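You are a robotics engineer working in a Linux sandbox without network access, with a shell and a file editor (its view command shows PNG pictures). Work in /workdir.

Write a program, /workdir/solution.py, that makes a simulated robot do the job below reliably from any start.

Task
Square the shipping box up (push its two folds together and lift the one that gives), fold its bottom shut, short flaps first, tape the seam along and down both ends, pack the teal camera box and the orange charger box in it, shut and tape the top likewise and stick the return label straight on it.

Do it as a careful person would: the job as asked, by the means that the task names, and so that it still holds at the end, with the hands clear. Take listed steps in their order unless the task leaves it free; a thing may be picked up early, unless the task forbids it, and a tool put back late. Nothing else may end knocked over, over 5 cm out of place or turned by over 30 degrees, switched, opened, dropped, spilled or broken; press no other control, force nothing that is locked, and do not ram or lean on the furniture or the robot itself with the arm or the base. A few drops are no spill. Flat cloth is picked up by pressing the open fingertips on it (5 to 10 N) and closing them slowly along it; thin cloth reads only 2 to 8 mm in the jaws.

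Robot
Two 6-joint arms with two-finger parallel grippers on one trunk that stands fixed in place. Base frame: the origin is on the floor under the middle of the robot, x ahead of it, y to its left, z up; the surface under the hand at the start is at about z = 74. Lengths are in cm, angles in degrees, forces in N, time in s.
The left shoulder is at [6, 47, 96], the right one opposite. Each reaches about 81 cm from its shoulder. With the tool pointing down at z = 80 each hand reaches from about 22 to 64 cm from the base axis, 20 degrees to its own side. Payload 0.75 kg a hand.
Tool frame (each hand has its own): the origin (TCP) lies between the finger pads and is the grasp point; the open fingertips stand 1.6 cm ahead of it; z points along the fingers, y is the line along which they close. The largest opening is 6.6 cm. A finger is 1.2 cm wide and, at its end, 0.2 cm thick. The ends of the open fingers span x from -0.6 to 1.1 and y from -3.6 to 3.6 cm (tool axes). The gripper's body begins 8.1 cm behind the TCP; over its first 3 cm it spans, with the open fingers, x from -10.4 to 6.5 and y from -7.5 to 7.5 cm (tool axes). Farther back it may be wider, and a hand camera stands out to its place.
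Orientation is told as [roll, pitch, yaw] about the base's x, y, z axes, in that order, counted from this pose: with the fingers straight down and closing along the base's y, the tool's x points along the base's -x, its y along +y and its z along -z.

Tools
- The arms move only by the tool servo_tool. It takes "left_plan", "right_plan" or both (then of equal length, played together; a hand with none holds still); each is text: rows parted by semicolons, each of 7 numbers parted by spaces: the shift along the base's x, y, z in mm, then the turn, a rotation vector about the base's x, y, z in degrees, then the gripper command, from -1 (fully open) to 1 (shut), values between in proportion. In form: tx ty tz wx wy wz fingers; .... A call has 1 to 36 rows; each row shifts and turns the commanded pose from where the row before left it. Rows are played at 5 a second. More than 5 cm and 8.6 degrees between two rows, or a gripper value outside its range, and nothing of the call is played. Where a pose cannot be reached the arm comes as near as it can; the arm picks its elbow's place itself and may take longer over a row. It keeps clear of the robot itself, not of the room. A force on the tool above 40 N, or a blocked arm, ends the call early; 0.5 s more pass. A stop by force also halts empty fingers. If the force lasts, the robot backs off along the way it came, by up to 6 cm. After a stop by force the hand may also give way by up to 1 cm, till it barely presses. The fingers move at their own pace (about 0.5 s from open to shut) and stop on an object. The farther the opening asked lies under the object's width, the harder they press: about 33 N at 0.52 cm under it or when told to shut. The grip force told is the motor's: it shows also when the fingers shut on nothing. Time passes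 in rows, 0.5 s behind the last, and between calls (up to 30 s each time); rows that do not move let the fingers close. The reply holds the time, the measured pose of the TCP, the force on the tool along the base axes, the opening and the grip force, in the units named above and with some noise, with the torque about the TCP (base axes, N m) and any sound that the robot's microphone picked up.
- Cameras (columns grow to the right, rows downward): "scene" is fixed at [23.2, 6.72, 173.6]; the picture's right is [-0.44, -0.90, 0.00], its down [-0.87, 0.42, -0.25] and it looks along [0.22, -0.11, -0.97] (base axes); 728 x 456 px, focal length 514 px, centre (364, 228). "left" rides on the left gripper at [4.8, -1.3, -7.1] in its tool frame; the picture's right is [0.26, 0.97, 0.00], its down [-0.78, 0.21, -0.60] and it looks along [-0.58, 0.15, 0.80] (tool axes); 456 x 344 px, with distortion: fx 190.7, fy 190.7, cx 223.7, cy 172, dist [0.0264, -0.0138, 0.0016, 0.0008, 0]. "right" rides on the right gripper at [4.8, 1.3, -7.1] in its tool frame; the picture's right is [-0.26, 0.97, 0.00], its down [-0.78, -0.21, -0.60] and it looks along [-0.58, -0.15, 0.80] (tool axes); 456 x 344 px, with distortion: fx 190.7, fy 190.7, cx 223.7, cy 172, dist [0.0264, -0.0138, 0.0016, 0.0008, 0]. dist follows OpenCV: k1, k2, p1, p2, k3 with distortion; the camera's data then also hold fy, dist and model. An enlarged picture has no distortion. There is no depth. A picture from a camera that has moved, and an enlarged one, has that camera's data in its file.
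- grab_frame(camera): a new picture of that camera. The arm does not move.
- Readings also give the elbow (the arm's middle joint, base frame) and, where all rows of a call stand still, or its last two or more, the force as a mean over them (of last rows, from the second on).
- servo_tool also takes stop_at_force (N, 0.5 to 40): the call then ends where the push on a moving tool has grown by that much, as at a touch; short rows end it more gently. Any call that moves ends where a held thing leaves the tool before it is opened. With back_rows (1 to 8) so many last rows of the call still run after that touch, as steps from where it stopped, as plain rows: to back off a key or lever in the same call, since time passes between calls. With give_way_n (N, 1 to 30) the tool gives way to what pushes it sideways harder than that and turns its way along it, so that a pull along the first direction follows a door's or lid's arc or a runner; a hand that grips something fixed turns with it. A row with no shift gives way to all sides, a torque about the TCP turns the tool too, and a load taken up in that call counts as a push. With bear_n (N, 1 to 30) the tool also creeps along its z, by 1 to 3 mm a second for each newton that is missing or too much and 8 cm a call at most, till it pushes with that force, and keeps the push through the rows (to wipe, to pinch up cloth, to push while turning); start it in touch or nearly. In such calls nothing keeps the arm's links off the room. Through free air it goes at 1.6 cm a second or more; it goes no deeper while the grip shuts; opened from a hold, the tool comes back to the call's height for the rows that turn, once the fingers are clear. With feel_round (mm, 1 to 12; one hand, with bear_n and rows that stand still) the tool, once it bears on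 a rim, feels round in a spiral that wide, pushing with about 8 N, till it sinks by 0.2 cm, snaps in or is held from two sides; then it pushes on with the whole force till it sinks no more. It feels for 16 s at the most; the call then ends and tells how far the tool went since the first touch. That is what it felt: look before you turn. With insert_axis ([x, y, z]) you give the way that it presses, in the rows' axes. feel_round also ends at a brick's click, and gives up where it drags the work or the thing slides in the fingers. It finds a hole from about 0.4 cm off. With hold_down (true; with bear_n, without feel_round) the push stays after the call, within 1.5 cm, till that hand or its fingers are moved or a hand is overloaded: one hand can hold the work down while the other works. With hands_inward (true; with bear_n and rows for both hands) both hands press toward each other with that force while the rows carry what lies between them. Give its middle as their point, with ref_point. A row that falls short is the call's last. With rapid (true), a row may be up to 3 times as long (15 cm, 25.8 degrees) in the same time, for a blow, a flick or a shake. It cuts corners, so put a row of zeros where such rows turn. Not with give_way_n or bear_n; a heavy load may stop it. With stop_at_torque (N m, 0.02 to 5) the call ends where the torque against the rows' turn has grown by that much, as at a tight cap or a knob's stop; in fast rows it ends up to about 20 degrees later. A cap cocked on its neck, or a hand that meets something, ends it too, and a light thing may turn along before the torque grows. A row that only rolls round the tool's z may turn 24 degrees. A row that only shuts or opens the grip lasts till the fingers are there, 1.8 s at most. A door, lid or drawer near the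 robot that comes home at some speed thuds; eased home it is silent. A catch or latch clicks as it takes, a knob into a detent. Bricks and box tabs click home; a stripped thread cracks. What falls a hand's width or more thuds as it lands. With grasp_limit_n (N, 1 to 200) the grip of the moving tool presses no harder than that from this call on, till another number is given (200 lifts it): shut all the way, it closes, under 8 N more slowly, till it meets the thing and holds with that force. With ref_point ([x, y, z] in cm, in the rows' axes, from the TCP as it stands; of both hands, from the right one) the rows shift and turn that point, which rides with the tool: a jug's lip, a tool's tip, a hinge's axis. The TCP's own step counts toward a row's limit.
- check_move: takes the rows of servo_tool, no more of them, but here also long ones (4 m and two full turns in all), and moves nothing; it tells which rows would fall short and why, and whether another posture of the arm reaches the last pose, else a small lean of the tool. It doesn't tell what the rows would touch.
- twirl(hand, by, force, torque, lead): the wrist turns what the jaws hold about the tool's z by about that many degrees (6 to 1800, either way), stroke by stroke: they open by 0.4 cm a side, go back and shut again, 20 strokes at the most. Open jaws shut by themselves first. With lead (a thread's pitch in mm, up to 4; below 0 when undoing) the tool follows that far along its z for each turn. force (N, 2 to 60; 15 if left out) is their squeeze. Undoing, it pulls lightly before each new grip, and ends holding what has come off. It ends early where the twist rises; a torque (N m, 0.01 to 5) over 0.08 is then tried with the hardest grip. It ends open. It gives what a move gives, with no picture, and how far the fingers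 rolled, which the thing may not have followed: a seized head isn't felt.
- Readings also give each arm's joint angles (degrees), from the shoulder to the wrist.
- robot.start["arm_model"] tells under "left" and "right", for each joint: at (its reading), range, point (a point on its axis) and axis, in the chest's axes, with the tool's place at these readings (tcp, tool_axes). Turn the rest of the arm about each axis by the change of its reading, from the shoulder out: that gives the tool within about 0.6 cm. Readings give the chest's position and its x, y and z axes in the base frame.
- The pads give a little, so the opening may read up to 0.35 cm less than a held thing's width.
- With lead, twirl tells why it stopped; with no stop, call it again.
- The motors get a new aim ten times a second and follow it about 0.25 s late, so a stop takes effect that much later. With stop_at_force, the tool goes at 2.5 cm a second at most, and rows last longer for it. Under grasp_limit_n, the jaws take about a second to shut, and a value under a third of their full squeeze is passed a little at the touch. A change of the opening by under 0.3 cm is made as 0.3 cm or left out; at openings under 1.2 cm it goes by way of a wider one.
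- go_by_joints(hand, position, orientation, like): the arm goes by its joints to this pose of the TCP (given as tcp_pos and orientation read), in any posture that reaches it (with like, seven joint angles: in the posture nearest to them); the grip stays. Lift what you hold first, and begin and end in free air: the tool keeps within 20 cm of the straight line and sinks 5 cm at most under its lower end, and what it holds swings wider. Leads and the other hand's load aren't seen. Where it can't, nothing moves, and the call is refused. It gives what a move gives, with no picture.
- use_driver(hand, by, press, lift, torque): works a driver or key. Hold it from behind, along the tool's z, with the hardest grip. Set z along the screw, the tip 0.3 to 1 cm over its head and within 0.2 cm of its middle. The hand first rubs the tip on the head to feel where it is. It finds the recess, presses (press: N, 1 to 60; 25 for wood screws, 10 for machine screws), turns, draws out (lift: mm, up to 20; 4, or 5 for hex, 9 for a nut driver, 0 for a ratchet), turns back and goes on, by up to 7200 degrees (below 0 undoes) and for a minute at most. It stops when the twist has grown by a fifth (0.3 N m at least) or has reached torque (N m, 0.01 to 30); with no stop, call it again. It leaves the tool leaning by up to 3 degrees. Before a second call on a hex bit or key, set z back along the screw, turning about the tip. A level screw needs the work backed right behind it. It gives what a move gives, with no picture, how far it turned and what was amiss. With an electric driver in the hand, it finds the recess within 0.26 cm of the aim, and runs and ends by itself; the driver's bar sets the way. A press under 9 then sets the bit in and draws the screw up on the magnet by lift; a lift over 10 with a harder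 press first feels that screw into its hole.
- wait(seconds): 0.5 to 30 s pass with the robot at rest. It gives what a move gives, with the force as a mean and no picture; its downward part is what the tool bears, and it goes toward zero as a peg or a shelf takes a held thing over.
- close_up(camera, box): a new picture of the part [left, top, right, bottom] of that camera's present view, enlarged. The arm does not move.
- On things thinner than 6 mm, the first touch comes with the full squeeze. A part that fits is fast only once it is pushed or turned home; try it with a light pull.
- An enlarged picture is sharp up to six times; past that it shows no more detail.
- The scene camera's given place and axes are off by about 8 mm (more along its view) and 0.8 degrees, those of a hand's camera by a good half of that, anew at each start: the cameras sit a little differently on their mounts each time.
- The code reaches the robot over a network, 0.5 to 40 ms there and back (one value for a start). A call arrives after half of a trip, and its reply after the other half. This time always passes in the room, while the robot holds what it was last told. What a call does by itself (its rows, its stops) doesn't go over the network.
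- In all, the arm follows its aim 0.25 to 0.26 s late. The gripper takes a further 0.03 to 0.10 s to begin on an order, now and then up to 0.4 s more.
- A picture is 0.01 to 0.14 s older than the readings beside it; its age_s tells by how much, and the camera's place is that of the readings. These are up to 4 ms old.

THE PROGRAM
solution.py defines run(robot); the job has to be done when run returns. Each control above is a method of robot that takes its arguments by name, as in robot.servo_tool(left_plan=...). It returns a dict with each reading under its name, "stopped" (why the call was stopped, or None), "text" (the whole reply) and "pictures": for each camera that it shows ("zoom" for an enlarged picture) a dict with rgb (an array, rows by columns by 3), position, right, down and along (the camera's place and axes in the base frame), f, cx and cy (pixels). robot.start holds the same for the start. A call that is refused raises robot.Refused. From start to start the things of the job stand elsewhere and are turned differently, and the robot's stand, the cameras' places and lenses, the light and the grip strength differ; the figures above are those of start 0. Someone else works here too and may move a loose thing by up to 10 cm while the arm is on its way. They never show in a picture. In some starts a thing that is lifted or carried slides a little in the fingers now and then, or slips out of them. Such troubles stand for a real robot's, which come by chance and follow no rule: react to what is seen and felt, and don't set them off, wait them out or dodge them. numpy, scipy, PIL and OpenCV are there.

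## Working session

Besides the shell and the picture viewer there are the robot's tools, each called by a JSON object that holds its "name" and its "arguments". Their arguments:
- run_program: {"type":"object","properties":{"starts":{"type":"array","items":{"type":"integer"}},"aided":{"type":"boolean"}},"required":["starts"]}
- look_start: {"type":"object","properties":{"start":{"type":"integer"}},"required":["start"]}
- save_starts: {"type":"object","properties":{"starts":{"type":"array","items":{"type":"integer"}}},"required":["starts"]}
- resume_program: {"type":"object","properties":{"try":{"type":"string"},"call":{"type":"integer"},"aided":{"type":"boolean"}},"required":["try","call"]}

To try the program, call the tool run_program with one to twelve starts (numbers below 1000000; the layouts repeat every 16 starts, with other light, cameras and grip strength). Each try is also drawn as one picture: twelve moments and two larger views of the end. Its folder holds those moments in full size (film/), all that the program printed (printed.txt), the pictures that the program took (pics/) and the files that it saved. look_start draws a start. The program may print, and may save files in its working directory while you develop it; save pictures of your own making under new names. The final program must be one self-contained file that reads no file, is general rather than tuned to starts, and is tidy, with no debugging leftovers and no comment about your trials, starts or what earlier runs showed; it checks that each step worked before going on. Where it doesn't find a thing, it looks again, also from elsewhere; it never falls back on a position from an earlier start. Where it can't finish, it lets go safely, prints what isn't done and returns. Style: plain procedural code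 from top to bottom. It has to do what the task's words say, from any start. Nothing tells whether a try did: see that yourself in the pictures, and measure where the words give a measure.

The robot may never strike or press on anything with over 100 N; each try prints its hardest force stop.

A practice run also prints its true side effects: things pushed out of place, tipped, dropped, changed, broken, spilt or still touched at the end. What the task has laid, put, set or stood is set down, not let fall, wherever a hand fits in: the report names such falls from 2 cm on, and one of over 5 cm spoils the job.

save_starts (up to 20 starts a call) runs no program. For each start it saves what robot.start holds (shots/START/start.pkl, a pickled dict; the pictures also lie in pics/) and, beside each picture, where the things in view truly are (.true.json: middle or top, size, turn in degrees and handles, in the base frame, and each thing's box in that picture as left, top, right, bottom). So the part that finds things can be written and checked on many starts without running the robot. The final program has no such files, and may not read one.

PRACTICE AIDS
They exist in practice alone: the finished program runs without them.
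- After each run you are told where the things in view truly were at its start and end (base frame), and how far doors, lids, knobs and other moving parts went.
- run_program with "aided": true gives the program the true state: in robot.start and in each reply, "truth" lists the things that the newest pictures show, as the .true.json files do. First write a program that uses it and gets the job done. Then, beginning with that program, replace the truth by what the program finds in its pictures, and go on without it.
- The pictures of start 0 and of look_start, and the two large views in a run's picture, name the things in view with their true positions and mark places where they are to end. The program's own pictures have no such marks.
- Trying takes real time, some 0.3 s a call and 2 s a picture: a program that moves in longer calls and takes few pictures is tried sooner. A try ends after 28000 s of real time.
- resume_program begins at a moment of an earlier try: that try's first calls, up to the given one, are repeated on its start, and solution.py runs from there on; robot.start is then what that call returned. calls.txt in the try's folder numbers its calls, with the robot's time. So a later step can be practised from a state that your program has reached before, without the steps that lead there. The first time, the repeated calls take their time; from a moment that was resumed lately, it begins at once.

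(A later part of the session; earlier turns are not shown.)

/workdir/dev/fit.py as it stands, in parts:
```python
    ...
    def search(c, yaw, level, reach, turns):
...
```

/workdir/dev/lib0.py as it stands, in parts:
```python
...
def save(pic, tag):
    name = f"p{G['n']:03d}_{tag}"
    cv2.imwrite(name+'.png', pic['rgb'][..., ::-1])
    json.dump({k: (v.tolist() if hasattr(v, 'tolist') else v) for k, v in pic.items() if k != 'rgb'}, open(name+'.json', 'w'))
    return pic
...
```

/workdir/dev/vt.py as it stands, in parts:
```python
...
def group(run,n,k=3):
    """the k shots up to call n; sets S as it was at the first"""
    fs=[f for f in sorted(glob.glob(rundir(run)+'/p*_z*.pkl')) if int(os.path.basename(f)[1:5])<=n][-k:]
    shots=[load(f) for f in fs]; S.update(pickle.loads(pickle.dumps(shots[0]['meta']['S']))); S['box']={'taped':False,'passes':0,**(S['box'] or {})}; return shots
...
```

View /workdir/pics/m.png

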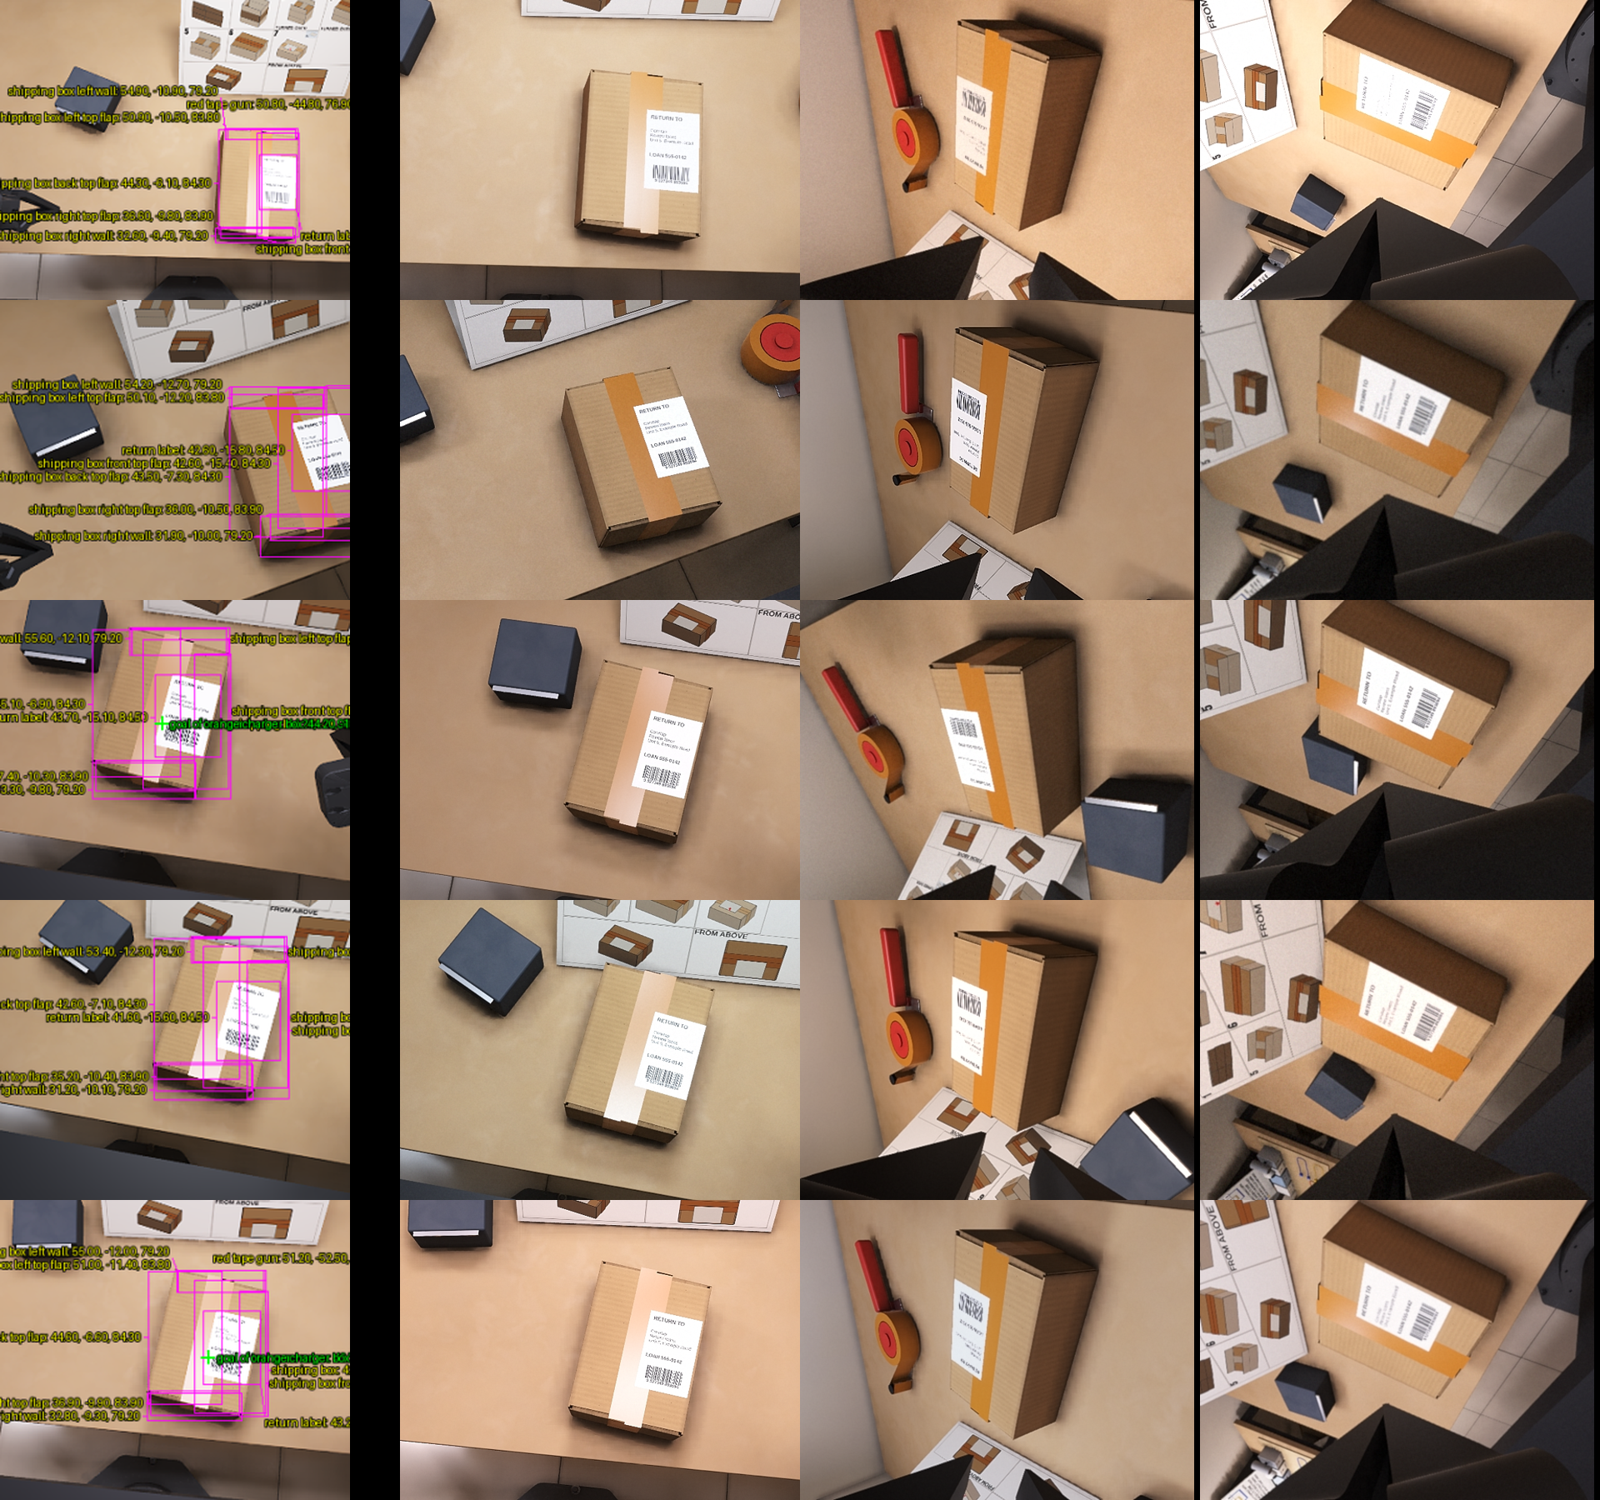

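{"name": "run_program", "arguments": {"starts": [242,244,246,247,250,251]}}

```text
start 242: the program ran to its end; ended at 1589 s after 818 calls; force stops 0; side effects: none; picture: runs/134_start242/film.png
truly, at the start (base frame, cm): shipping box middle [46.9, -13.6, 74.2], turned -74.0 degrees; teal camera box middle [41.2, 13.5, 76.1], turned 98.0 degrees; shipping box inside top [42.6, -14.8, 82.3], turned -74.0 degrees; orange charger box middle [32.4, 10.2, 75.7], turned 99.0 degrees; return label middle [51.9, 14.9, 81.5], turned -114.0 degrees; label feeder middle [54.2, 13.9, 77.7], turned -114.0 degrees; shipping box left bottom flap middle [37.7, -13.1, 74.8], turned to 0.0 degrees (shut 90.0, open 0.0); shipping box left wall middle [46.1, -10.7, 74.8], turned to 2.0 degrees (shut 90.0, open 0.0); shipping box front bottom flap middle [38.1, -16.1, 74.2], turned to 0.0 degrees (shut 90.0, open 0.0); shipping box left top flap middle [54.5, -8.2, 74.8], turned to 0.0 degrees (shut 90.0, open 0.0); shipping box front top flap middle [55.7, -11.0, 74.2], turned to 0.0 degrees (shut 90.0, open 0.0); shipping box back bottom flap middle [42.5, -31.5, 75.1], turned to 0.0 degrees (shut 90.0, open 0.0); shipping box back wall middle [51.3, -28.9, 75.1], turned to 178.0 degrees (shut 90.0, open 0.0)
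truly, at the end (base frame, cm): shipping box middle [42.4, -19.0, 79.2], turned 175.0 degrees; teal camera box middle [37.9, -11.5, 76.8], turned 84.0 degrees; shipping box inside top [43.2, -10.8, 74.8], turned 175.0 degrees; orange charger box middle [44.7, -11.8, 76.3], turned -95.0 degrees; return label middle [43.1, -15.2, 84.5], turned -96.0 degrees; shipping box front top flap middle [42.8, -14.9, 84.3], turned to 90.3 degrees (shut 90.0, open 0.0); shipping box right top flap middle [36.3, -10.3, 83.9], turned to 90.0 degrees (shut 90.0, open 0.0); shipping box left top flap middle [50.5, -11.4, 83.9], turned to 90.1 degrees (shut 90.0, open 0.0); shipping box back top flap middle [44.1, -6.8, 84.3], turned to 90.0 degrees (shut 90.0, open 0.0); shipping box right wall middle [32.3, -9.8, 79.2], turned to 91.9 degrees (shut 90.0, open 0.0); shipping box front bottom flap middle [42.8, -14.9, 74.2], turned to 90.0 degrees (shut 90.0, open 0.0); shipping box left wall middle [54.6, -11.9, 79.2], turned to 91.9 degrees (shut 90.0, open 0.0); shipping box back wall middle [44.5, -2.7, 79.2], turned to 88.1 degrees (shut 90.0, open 0.0)
truly, parts that move: shipping box left bottom flap turns from 90 (shut) to 0 (open) degrees: 0 at the start, -0.1 to 141.9 on the way, 89.7 at the end; shipping box left wall turns from 90 (shut) to 0 (open) degrees: 2 at the start, 2 to 132.3 on the way, 91.9 at the end; shipping box front bottom flap turns from 90 (shut) to 0 (open) degrees: 0 at the start, -1.9 to 90.4 on the way, 90 at the end; shipping box left top flap turns from 90 (shut) to 0 (open) degrees: 0 at the start, -0.2 to 148.3 on the way, 90.1 at the end; shipping box front top flap turns from 90 (shut) to 0 (open) degrees: 0 at the start, -33.6 to 90.3 on the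 way, 90.3 at the end; shipping box back bottom flap turns from 90 (shut) to 0 (open) degrees: 0 at the start, -154.6 to 90.3 on the way, 90 at the end; shipping box back wall turns from 90 (shut) to 0 (open) degrees: 178 at the start, 47.7 to 178 on the way, 88.1 at the end; shipping box back top flap turns from 90 (shut) to 0 (open) degrees: 0 at the start, -35.2 to 90.3 on the way, 90 at the end
Done after 69 s: find the things
Done after 169 s: make room
Done after 304 s: loosen the creases
Done after 546 s: square the box up
Done after 606 s: stand it on end
Done after 713 s: fold the short bottom flaps
Done after 961 s: shut and tape the bottom
Done after 1021 s: turn the box over
Done after 1074 s: open the top
Done after 1123 s: pack the teal camera box
Done after 1177 s: pack the orange charger box
Done after 1470 s: shut and tape the top
Done after 1589 s: stick the label on

start 244: the program ran to its end; ended at 1505 s after 751 calls; force stops 0; side effects: none; picture: runs/134_start244/film.png
truly, at the start (base frame, cm): shipping box middle [43.7, -8.9, 74.2], turned -76.0 degrees; teal camera box middle [43.5, 23.1, 76.1], turned -25.0 degrees; shipping box inside top [39.4, -10.0, 82.3], turned -76.0 degrees; orange charger box middle [36.5, 12.0, 75.7], turned 94.0 degrees; return label middle [58.2, 16.6, 81.5], turned -87.0 degrees; shipping box left bottom flap middle [34.5, -8.1, 74.8], turned to 0.0 degrees (shut 90.0, open 0.0); shipping box front bottom flap middle [34.8, -11.1, 74.2], turned to 0.0 degrees (shut 90.0, open 0.0); shipping box left wall middle [43.0, -6.0, 74.8], turned to 2.0 degrees (shut 90.0, open 0.0); shipping box back bottom flap middle [38.7, -26.7, 75.1], turned to 0.0 degrees (shut 90.0, open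 0.0); shipping box back wall middle [47.5, -24.5, 75.1], turned to 178.0 degrees (shut 90.0, open 0.0); shipping box left top flap middle [51.5, -3.9, 74.8], turned to 0.0 degrees (shut 90.0, open 0.0); shipping box front top flap middle [52.6, -6.8, 74.2], turned to 0.0 degrees (shut 90.0, open 0.0); shipping box back top flap middle [56.4, -22.3, 75.1], turned to 0.0 degrees (shut 90.0, open 0.0); label feeder middle [60.8, 16.7, 77.7], turned -87.0 degrees
truly, at the end (base frame, cm): shipping box middle [42.1, -19.6, 79.2], turned 173.0 degrees; teal camera box middle [37.4, -12.1, 76.8], turned -95.0 degrees; shipping box inside top [43.0, -11.4, 74.8], turned 173.0 degrees; orange charger box middle [44.2, -12.5, 76.2], turned 84.0 degrees; return label middle [42.9, -15.8, 84.5], turned -97.0 degrees; shipping box front top flap middle [42.5, -15.5, 84.3], turned to 90.2 degrees (shut 90.0, open 0.0); shipping box right top flap middle [36.2, -10.8, 83.9], turned to 89.9 degrees (shut 90.0, open 0.0); shipping box left top flap middle [50.4, -12.1, 83.9], turned to 89.9 degrees (shut 90.0, open 0.0); shipping box back top flap middle [44.0, -7.4, 84.3], turned to 90.0 degrees (shut 90.0, open 0.0); shipping box right wall middle [32.2, -10.2, 79.2], turned to 92.0 degrees (shut 90.0, open 0.0); shipping box front bottom flap middle [42.5, -15.5, 74.2], turned to 90.0 degrees (shut 90.0, open 0.0); shipping box left wall middle [54.4, -12.7, 79.2], turned to 92.0 degrees (shut 90.0, open 0.0); red tape gun middle [46.5, -53.9, 76.9], turned 11.0 degrees
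truly, parts that move: shipping box left bottom flap turns from 90 (shut) to 0 (open) degrees: 0 at the start, -2.9 to 146.2 on the way, 89.7 at the end; shipping box front bottom flap turns from 90 (shut) to 0 (open) degrees: 0 at the start, -2.2 to 90.3 on the way, 90 at the end; shipping box left wall turns from 90 (shut) to 0 (open) degrees: 2 at the start, 2 to 134.7 on the way, 92 at the end; shipping box back bottom flap turns from 90 (shut) to 0 (open) degrees: 0 at the start, -149.9 to 90.3 on the way, 90 at the end; shipping box back wall turns from 90 (shut) to 0 (open) degrees: 178 at the start, 45.3 to 178 on the way, 88 at the end; shipping box left top flap turns from 90 (shut) to 0 (open) degrees: 0 at the start, -0.5 to 146.4 on the way, 89.9 at the end; shipping box front top flap turns from 90 (shut) to 0 (open) degrees: 0 at the start, -33.6 to 90.3 on the way, 90.2 at the end; shipping box back top flap turns from 90 (shut) to 0 (open) degrees: 0 at the start, -35.4 to 90.3 on the way, 90 at the end
Done after 70 s: find the things
Done after 168 s: make room
Done after 265 s: loosen the creases
Done after 452 s: square the box up
Done after 517 s: stand it on end
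Done after 626 s: fold the short bottom flaps
Done after 880 s: shut and tape the bottom
Done after 941 s: turn the box over
Done after 992 s: open the top
Done after 1041 s: pack the teal camera box
Done after 1091 s: pack the orange charger box
Done after 1388 s: shut and tape the top
Done after 1505 s: stick the label on

start 246: the program ran to its end; ended at 1574 s after 789 calls; force stops 0; side effects: none; picture: runs/134_start246/film.png
truly, at the start (base frame, cm): shipping box middle [46.6, -10.0, 74.2], turned -110.0 degrees; teal camera box middle [42.5, 23.0, 76.1], turned -7.0 degrees; shipping box inside top [42.4, -8.5, 82.3], turned -110.0 degrees; orange charger box middle [34.0, 11.5, 75.7], turned 100.0 degrees; return label middle [57.9, 18.6, 81.5], turned -100.0 degrees; label feeder middle [60.5, 18.1, 77.7], turned -100.0 degrees; shipping box left bottom flap middle [39.4, -4.2, 74.8], turned to 0.0 degrees (shut 90.0, open 0.0); shipping box front bottom flap middle [38.0, -6.9, 74.2], turned to 0.0 degrees (shut 90.0, open 0.0); shipping box back bottom flap middle [32.6, -21.9, 75.1], turned to 0.0 degrees (shut 90.0, open 0.0); shipping box left wall middle [47.6, -7.1, 74.8], turned to 2.0 degrees (shut 90.0, open 0.0); shipping box back wall middle [41.2, -25.0, 75.1], turned to 178.0 degrees (shut 90.0, open 0.0); shipping box left top flap middle [55.8, -10.1, 74.8], turned to 0.0 degrees (shut 90.0, open 0.0); shipping box front top flap middle [55.2, -13.1, 74.2], turned to 0.0 degrees (shut 90.0, open 0.0); shipping box back top flap middle [49.8, -28.1, 75.1], turned to 0.0 degrees (shut 90.0, open 0.0)
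truly, at the end (base frame, cm): shipping box middle [43.1, -19.0, 79.2], turned 175.0 degrees; teal camera box middle [38.3, -11.3, 76.8], turned 87.0 degrees; shipping box inside top [43.8, -10.9, 74.8], turned 175.0 degrees; orange charger box middle [45.0, -11.6, 76.2], turned 85.0 degrees; return label middle [43.5, -15.1, 84.5], turned -96.0 degrees; shipping box front top flap middle [43.4, -15.0, 84.3], turned to 90.2 degrees (shut 90.0, open 0.0); shipping box right top flap middle [36.9, -10.4, 83.9], turned to 89.9 degrees (shut 90.0, open 0.0); shipping box left top flap middle [51.1, -11.4, 83.9], turned to 89.9 degrees (shut 90.0, open 0.0); shipping box back top flap middle [44.6, -6.8, 84.3], turned to 90.0 degrees (shut 90.0, open 0.0); shipping box right wall middle [32.9, -9.9, 79.2], turned to 91.6 degrees (shut 90.0, open 0.0); red tape gun middle [44.7, -51.0, 76.9], turned -2.0 degrees; shipping box front bottom flap middle [43.4, -15.0, 74.2], turned to 90.0 degrees (shut 90.0, open 0.0); shipping box left wall middle [55.1, -11.9, 79.2], turned to 91.6 degrees (shut 90.0, open 0.0)
truly, parts that move: shipping box left bottom flap turns from 90 (shut) to 0 (open) degrees: 0 at the start, -0.9 to 142.1 on the way, 89.7 at the end; shipping box front bottom flap turns from 90 (shut) to 0 (open) degrees: 0 at the start, -1.9 to 90.3 on the way, 90 at the end; shipping box back bottom flap turns from 90 (shut) to 0 (open) degrees: 0 at the start, -148.8 to 90.3 on the way, 90 at the end; shipping box left wall turns from 90 (shut) to 0 (open) degrees: 2 at the start, 2 to 133.3 on the way, 91.6 at the end; shipping box back wall turns from 90 (shut) to 0 (open) degrees: 178 at the start, 46.7 to 178 on the way, 88.4 at the end; shipping box left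 top flap turns from 90 (shut) to 0 (open) degrees: 0 at the start, -0.4 to 147.6 on the way, 89.9 at the end; shipping box front top flap turns from 90 (shut) to 0 (open) degrees: 0 at the start, -33.7 to 90.3 on the way, 90.2 at the end; shipping box back top flap turns from 90 (shut) to 0 (open) degrees: 0 at the start, -35.1 to 90.3 on the way, 90 at the end
Done after 71 s: find the things
Done after 174 s: make room
Done after 313 s: loosen the creases
Done after 510 s: square the box up
Done after 576 s: stand it on end
Done after 685 s: fold the short bottom flaps
Done after 937 s: shut and tape the bottom
Done after 998 s: turn the box over
Done after 1051 s: open the top
Done after 1101 s: pack the teal camera box
Done after 1152 s: pack the orange charger box
Done after 1454 s: shut and tape the top
Done after 1574 s: stick the label on

start 247: the program ran to its end; ended at 1617 s after 835 calls; force stops 0; side effects: none; picture: runs/134_start247/film.png
truly, at the start (base frame, cm): shipping box middle [51.5, -14.6, 74.2], turned -86.0 degrees; teal camera box middle [46.8, 18.8, 76.1], turned -142.0 degrees; shipping box inside top [47.1, -15.0, 82.3], turned -86.0 degrees; orange charger box middle [34.4, 9.1, 75.7], turned -115.0 degrees; return label middle [61.4, 13.7, 81.5], turned -108.0 degrees; shipping box left bottom flap middle [42.6, -12.3, 74.8], turned to 0.0 degrees (shut 90.0, open 0.0); shipping box front bottom flap middle [42.4, -15.3, 74.2], turned to 0.0 degrees (shut 90.0, open 0.0); shipping box left wall middle [51.3, -11.6, 74.8], turned to 2.0 degrees (shut 90.0, open 0.0); shipping box back bottom flap middle [43.7, -31.3, 75.1], turned to 0.0 degrees (shut 90.0, open 0.0); shipping box back wall middle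 [52.8, -30.6, 75.1], turned to 178.0 degrees (shut 90.0, open 0.0); shipping box left top flap middle [60.0, -10.9, 74.8], turned to 0.0 degrees (shut 90.0, open 0.0); shipping box front top flap middle [60.6, -13.9, 74.2], turned to 0.0 degrees (shut 90.0, open 0.0); shipping box back top flap middle [61.9, -29.9, 75.1], turned to 0.0 degrees (shut 90.0, open 0.0); label feeder middle [63.9, 12.9, 77.7], turned -108.0 degrees
truly, at the end (base frame, cm): shipping box middle [42.4, -19.7, 79.2], turned 174.0 degrees; teal camera box middle [38.0, -11.9, 76.8], turned 85.0 degrees; shipping box inside top [43.3, -11.6, 74.8], turned 174.0 degrees; orange charger box middle [44.7, -12.6, 76.3], turned -95.0 degrees; return label middle [43.4, -16.1, 84.5], turned -96.0 degrees; shipping box front top flap middle [42.8, -15.7, 84.3], turned to 90.2 degrees (shut 90.0, open 0.0); shipping box right top flap middle [36.5, -11.0, 83.9], turned to 89.9 degrees (shut 90.0, open 0.0); shipping box left top flap middle [50.7, -12.3, 83.9], turned to 90.8 degrees (shut 90.0, open 0.0); shipping box back top flap middle [44.3, -7.6, 84.3], turned to 90.0 degrees (shut 90.0, open 0.0); shipping box right wall middle [32.5, -10.4, 79.2], turned to 91.9 degrees (shut 90.0, open 0.0); shipping box front bottom flap middle [42.8, -15.7, 74.2], turned to 90.0 degrees (shut 90.0, open 0.0); shipping box left wall middle [54.7, -12.9, 79.2], turned to 91.9 degrees (shut 90.0, open 0.0)
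truly, parts that move: shipping box left bottom flap turns from 90 (shut) to 0 (open) degrees: 0 at the start, -0.7 to 140.9 on the way, 89.7 at the end; shipping box front bottom flap turns from 90 (shut) to 0 (open) degrees: 0 at the start, -3.2 to 90.4 on the way, 90 at the end; shipping box left wall turns from 90 (shut) to 0 (open) degrees: 2 at the start, 2 to 134.1 on the way, 91.9 at the end; shipping box back bottom flap turns from 90 (shut) to 0 (open) degrees: 0 at the start, -152.6 to 90.3 on the way, 90 at the end; shipping box back wall turns from 90 (shut) to 0 (open) degrees: 178 at the start, 45.9 to 178 on the way, 88.1 at the end; shipping box left top flap turns from 90 (shut) to 0 (open) degrees: 0 at the start, -0.3 to 149.7 on the way, 90.8 at the end; shipping box front top flap turns from 90 (shut) to 0 (open) degrees: 0 at the start, -34.3 to 90.4 on the way, 90.2 at the end; shipping box back top flap turns from 90 (shut) to 0 (open) degrees: 0 at the start, -34.9 to 90.3 on the way, 90 at the end
Done after 68 s: find the things
Done after 169 s: make room
Done after 317 s: loosen the creases
Done after 512 s: square the box up
Done after 578 s: stand it on end
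Done after 687 s: fold the short bottom flaps
Done after 937 s: shut and tape the bottom
Done after 997 s: turn the box over
Done after 1049 s: open the top
Trouble: the teal camera box has been moved
Trouble: the teal camera box has been moved
Done after 1148 s: pack the teal camera box
Done after 1198 s: pack the orange charger box
Done after 1497 s: shut and tape the top
Done after 1617 s: stick the label on

start 250: the program ran to its end; ended at 1454 s after 703 calls; force stops 0; side effects: none; picture: runs/134_start250/film.png
truly, at the start (base frame, cm): shipping box middle [36.6, -3.7, 74.2], turned -82.0 degrees; teal camera box middle [41.8, 31.0, 76.1], turned -112.0 degrees; shipping box inside top [32.2, -4.3, 82.3], turned -82.0 degrees; orange charger box middle [32.7, 27.7, 75.7], turned -89.0 degrees; return label middle [57.7, 27.4, 81.5], turned -110.0 degrees; shipping box left wall middle [36.2, -0.7, 74.8], turned to 2.0 degrees (shut 90.0, open 0.0); shipping box left bottom flap middle [27.5, -1.9, 74.8], turned to 0.0 degrees (shut 90.0, open 0.0); shipping box front bottom flap middle [27.5, -4.9, 74.2], turned to 0.0 degrees (shut 90.0, open 0.0); shipping box left top flap middle [44.8, 0.5, 74.8], turned to 0.0 degrees (shut 90.0, open 0.0); shipping box front top flap middle [45.6, -2.5, 74.2], turned to 0.0 degrees (shut 90.0, open 0.0); shipping box back wall middle [38.8, -19.5, 75.1], turned to 178.0 degrees (shut 90.0, open 0.0); shipping box back bottom flap middle [29.7, -20.8, 75.1], turned to 0.0 degrees (shut 90.0, open 0.0); shipping box back top flap middle [47.8, -18.3, 75.1], turned to 0.0 degrees (shut 90.0, open 0.0); label feeder middle [60.2, 26.5, 77.7], turned -110.0 degrees; shipping box leaflet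 middle [70.0, -5.6, 87.3], turned -94.0 degrees; red tape gun middle [43.5, -44.0, 76.9], turned 10.0 degrees
truly, at the end (base frame, cm): shipping box middle [42.1, -18.7, 79.2], turned 175.0 degrees; teal camera box middle [37.4, -10.9, 76.8], turned -96.0 degrees; orange charger box middle [44.2, -11.3, 76.3], turned -95.0 degrees; return label middle [42.8, -14.8, 84.5], turned -95.0 degrees; shipping box front top flap middle [42.4, -14.7, 84.3], turned to 90.1 degrees (shut 90.0, open 0.0); shipping box right top flap middle [36.0, -10.1, 83.9], turned to 89.8 degrees (shut 90.0, open 0.0); shipping box left top flap middle [50.2, -11.2, 83.5], turned to 95.1 degrees (shut 90.0, open 0.0); shipping box back top flap middle [43.8, -6.6, 84.3], turned to 90.0 degrees (shut 90.0, open 0.0); red tape gun middle [45.4, -43.0, 76.9], turned 11.0 degrees; shipping box right wall middle [32.0, -9.5, 79.2], turned to 92.0 degrees (shut 90.0, open 0.0); shipping box left wall middle [54.3, -11.7, 79.2], turned to 92.0 degrees (shut 90.0, open 0.0)
truly, parts that move: shipping box left wall turns from 90 (shut) to 0 (open) degrees: 2 at the start, 2 to 134.1 on the way, 92 at the end; shipping box left bottom flap turns from 90 (shut) to 0 (open) degrees: 0 at the start, -0.9 to 144.5 on the way, 89.7 at the end; shipping box front bottom flap turns from 90 (shut) to 0 (open) degrees: 0 at the start, -1.5 to 90.4 on the way, 90 at the end; shipping box left top flap turns from 90 (shut) to 0 (open) degrees: 0 at the start, -0.3 to 156.4 on the way, 95.1 at the end; shipping box front top flap turns from 90 (shut) to 0 (open) degrees: 0 at the start, -33.9 to 90.8 on the way, 90.1 at the end; shipping box back wall turns from 90 (shut) to 0 (open) degrees: 178 at the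 start, 45.9 to 178 on the way, 88 at the end; shipping box back bottom flap turns from 90 (shut) to 0 (open) degrees: 0 at the start, -146.7 to 90.3 on the way, 90 at the end; shipping box back top flap turns from 90 (shut) to 0 (open) degrees: 0 at the start, -35.3 to 90.3 on the way, 90 at the end
Done after 70 s: find the things
Done after 104 s: make room
Done after 196 s: loosen the creases
Done after 378 s: square the box up
Done after 444 s: stand it on end
Done after 553 s: fold the short bottom flaps
Done after 813 s: shut and tape the bottom
Done after 874 s: turn the box over
Done after 927 s: open the top
Done after 978 s: pack the teal camera box
Done after 1029 s: pack the orange charger box
Done after 1332 s: shut and tape the top
Done after 1454 s: stick the label on

start 251: the program ran to its end; ended at 1565 s after 795 calls; force stops 0; side effects: none; picture: runs/134_start251/film.png
truly, at the start (base frame, cm): teal camera box middle [47.7, 18.7, 76.1], turned -63.0 degrees; shipping box inside top [41.9, -8.3, 82.3], turned -97.0 degrees; orange charger box middle [32.6, 12.3, 75.7], turned 81.0 degrees; return label middle [58.9, 12.5, 81.5], turned -90.0 degrees; shipping box left bottom flap middle [38.1, -4.8, 74.8], turned to 0.0 degrees (shut 90.0, open 0.0); shipping box front bottom flap middle [37.3, -7.7, 74.2], turned to 0.0 degrees (shut 90.0, open 0.0); shipping box left wall middle [46.7, -5.9, 74.8], turned to 2.0 degrees (shut 90.0, open 0.0); shipping box back bottom flap middle [35.3, -23.6, 75.1], turned to 0.0 degrees (shut 90.0, open 0.0); label feeder middle [61.5, 12.5, 77.7], turned -90.0 degrees; shipping box back wall middle [44.3, -24.7, 75.1], turned to 178.0 degrees (shut 90.0, open 0.0); shipping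 box left top flap middle [55.4, -7.0, 74.8], turned to 0.0 degrees (shut 90.0, open 0.0); shipping box front top flap middle [55.4, -10.0, 74.2], turned to 0.0 degrees (shut 90.0, open 0.0); shipping box back top flap middle [53.4, -25.9, 75.1], turned to 0.0 degrees (shut 90.0, open 0.0)
truly, at the end (base frame, cm): shipping box middle [42.6, -19.6, 79.2], turned 174.0 degrees; teal camera box middle [38.0, -11.9, 76.8], turned 85.0 degrees; shipping box inside top [43.4, -11.4, 74.8], turned 174.0 degrees; orange charger box middle [44.9, -12.2, 76.3], turned -96.0 degrees; return label middle [43.1, -15.7, 84.5], turned -95.0 degrees; shipping box front top flap middle [43.0, -15.5, 84.3], turned to 90.1 degrees (shut 90.0, open 0.0); shipping box right top flap middle [36.5, -10.8, 83.9], turned to 89.8 degrees (shut 90.0, open 0.0); shipping box left top flap middle [50.7, -12.0, 83.8], turned to 91.7 degrees (shut 90.0, open 0.0); shipping box back top flap middle [44.2, -7.4, 84.3], turned to 90.0 degrees (shut 90.0, open 0.0); shipping box right wall middle [32.5, -10.3, 79.2], turned to 91.4 degrees (shut 90.0, open 0.0); shipping box front bottom flap middle [43.0, -15.5, 74.2], turned to 90.0 degrees (shut 90.0, open 0.0); shipping box left wall middle [54.7, -12.5, 79.2], turned to 91.4 degrees (shut 90.0, open 0.0)
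truly, parts that move: shipping box left bottom flap turns from 90 (shut) to 0 (open) degrees: 0 at the start, -0.5 to 142.1 on the way, 89.7 at the end; shipping box front bottom flap turns from 90 (shut) to 0 (open) degrees: 0 at the start, 0 to 90.4 on the way, 90 at the end; shipping box left wall turns from 90 (shut) to 0 (open) degrees: 2 at the start, 2 to 133.5 on the way, 91.4 at the end; shipping box back bottom flap turns from 90 (shut) to 0 (open) degrees: 0 at the start, -149.8 to 90.3 on the way, 90 at the end; shipping box back wall turns from 90 (shut) to 0 (open) degrees: 178 at the start, 46.5 to 178 on the way, 88.6 at the end; shipping box left top flap turns from 90 (shut) to 0 (open) degrees: 0 at the start, -0.5 to 151 on the way, 91.7 at the end; shipping box front top flap turns from 90 (shut) to 0 (open) degrees: 0 at the start, -33.8 to 90.5 on the way, 90.1 at the end; shipping box back top flap turns from 90 (shut) to 0 (open) degrees: 0 at the start, -33.5 to 90.3 on the way, 90 at the end
Done after 68 s: find the things
Done after 176 s: make room
Done after 309 s: loosen the creases
Done after 501 s: square the box up
Done after 563 s: stand it on end
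Done after 672 s: fold the short bottom flaps
Done after 929 s: shut and tape the bottom
Done after 989 s: turn the box over
Done after 1041 s: open the top
Done after 1095 s: pack the teal camera box
Done after 1145 s: pack the orange charger box
Done after 1448 s: shut and tape the top
Done after 1565 s: stick the label on
```

```bash
cd /workdir && cat > chk.py <<'E'
import sys,glob,re
from PIL import Image,ImageDraw
rows=[]
for d in sorted(glob.glob(f'runs/{sys.argv[1]}_start*')):
    z=sorted(glob.glob(d+'/pics/*_zoom.png'),key=lambda f:int(f.split('/')[-1].split('_')[0]))
    t=float(re.search(r'after (\d+) s: shut and tape the bottom',open(d+'/printed.txt').read()).group(1))
    n=sum(1 for l in open(d+'/calls.txt') if 'close_up' in l and float(l.split()[1])<=t+.6)
    ims=[Image.open(f).convert('RGB') for f in z[n-3:n]+z[-3:]]
    ims=[j.resize((int(j.width*270/j.height),270),Image.LANCZOS).crop((0,0,340,270)) for j in ims]
    ImageDraw.Draw(ims[0]).text((2,2),d[-3:],fill=(255,255,0)); rows.append(ims)
M=Image.new('RGB',(6*340,270*len(rows)))
for y,r in enumerate(rows):
    for x,i in enumerate(r): M.paste(i,(x*340,y*270))
M.save('pics/m.png')
E
python3 chk.py 134
```

```text
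(no output)
```

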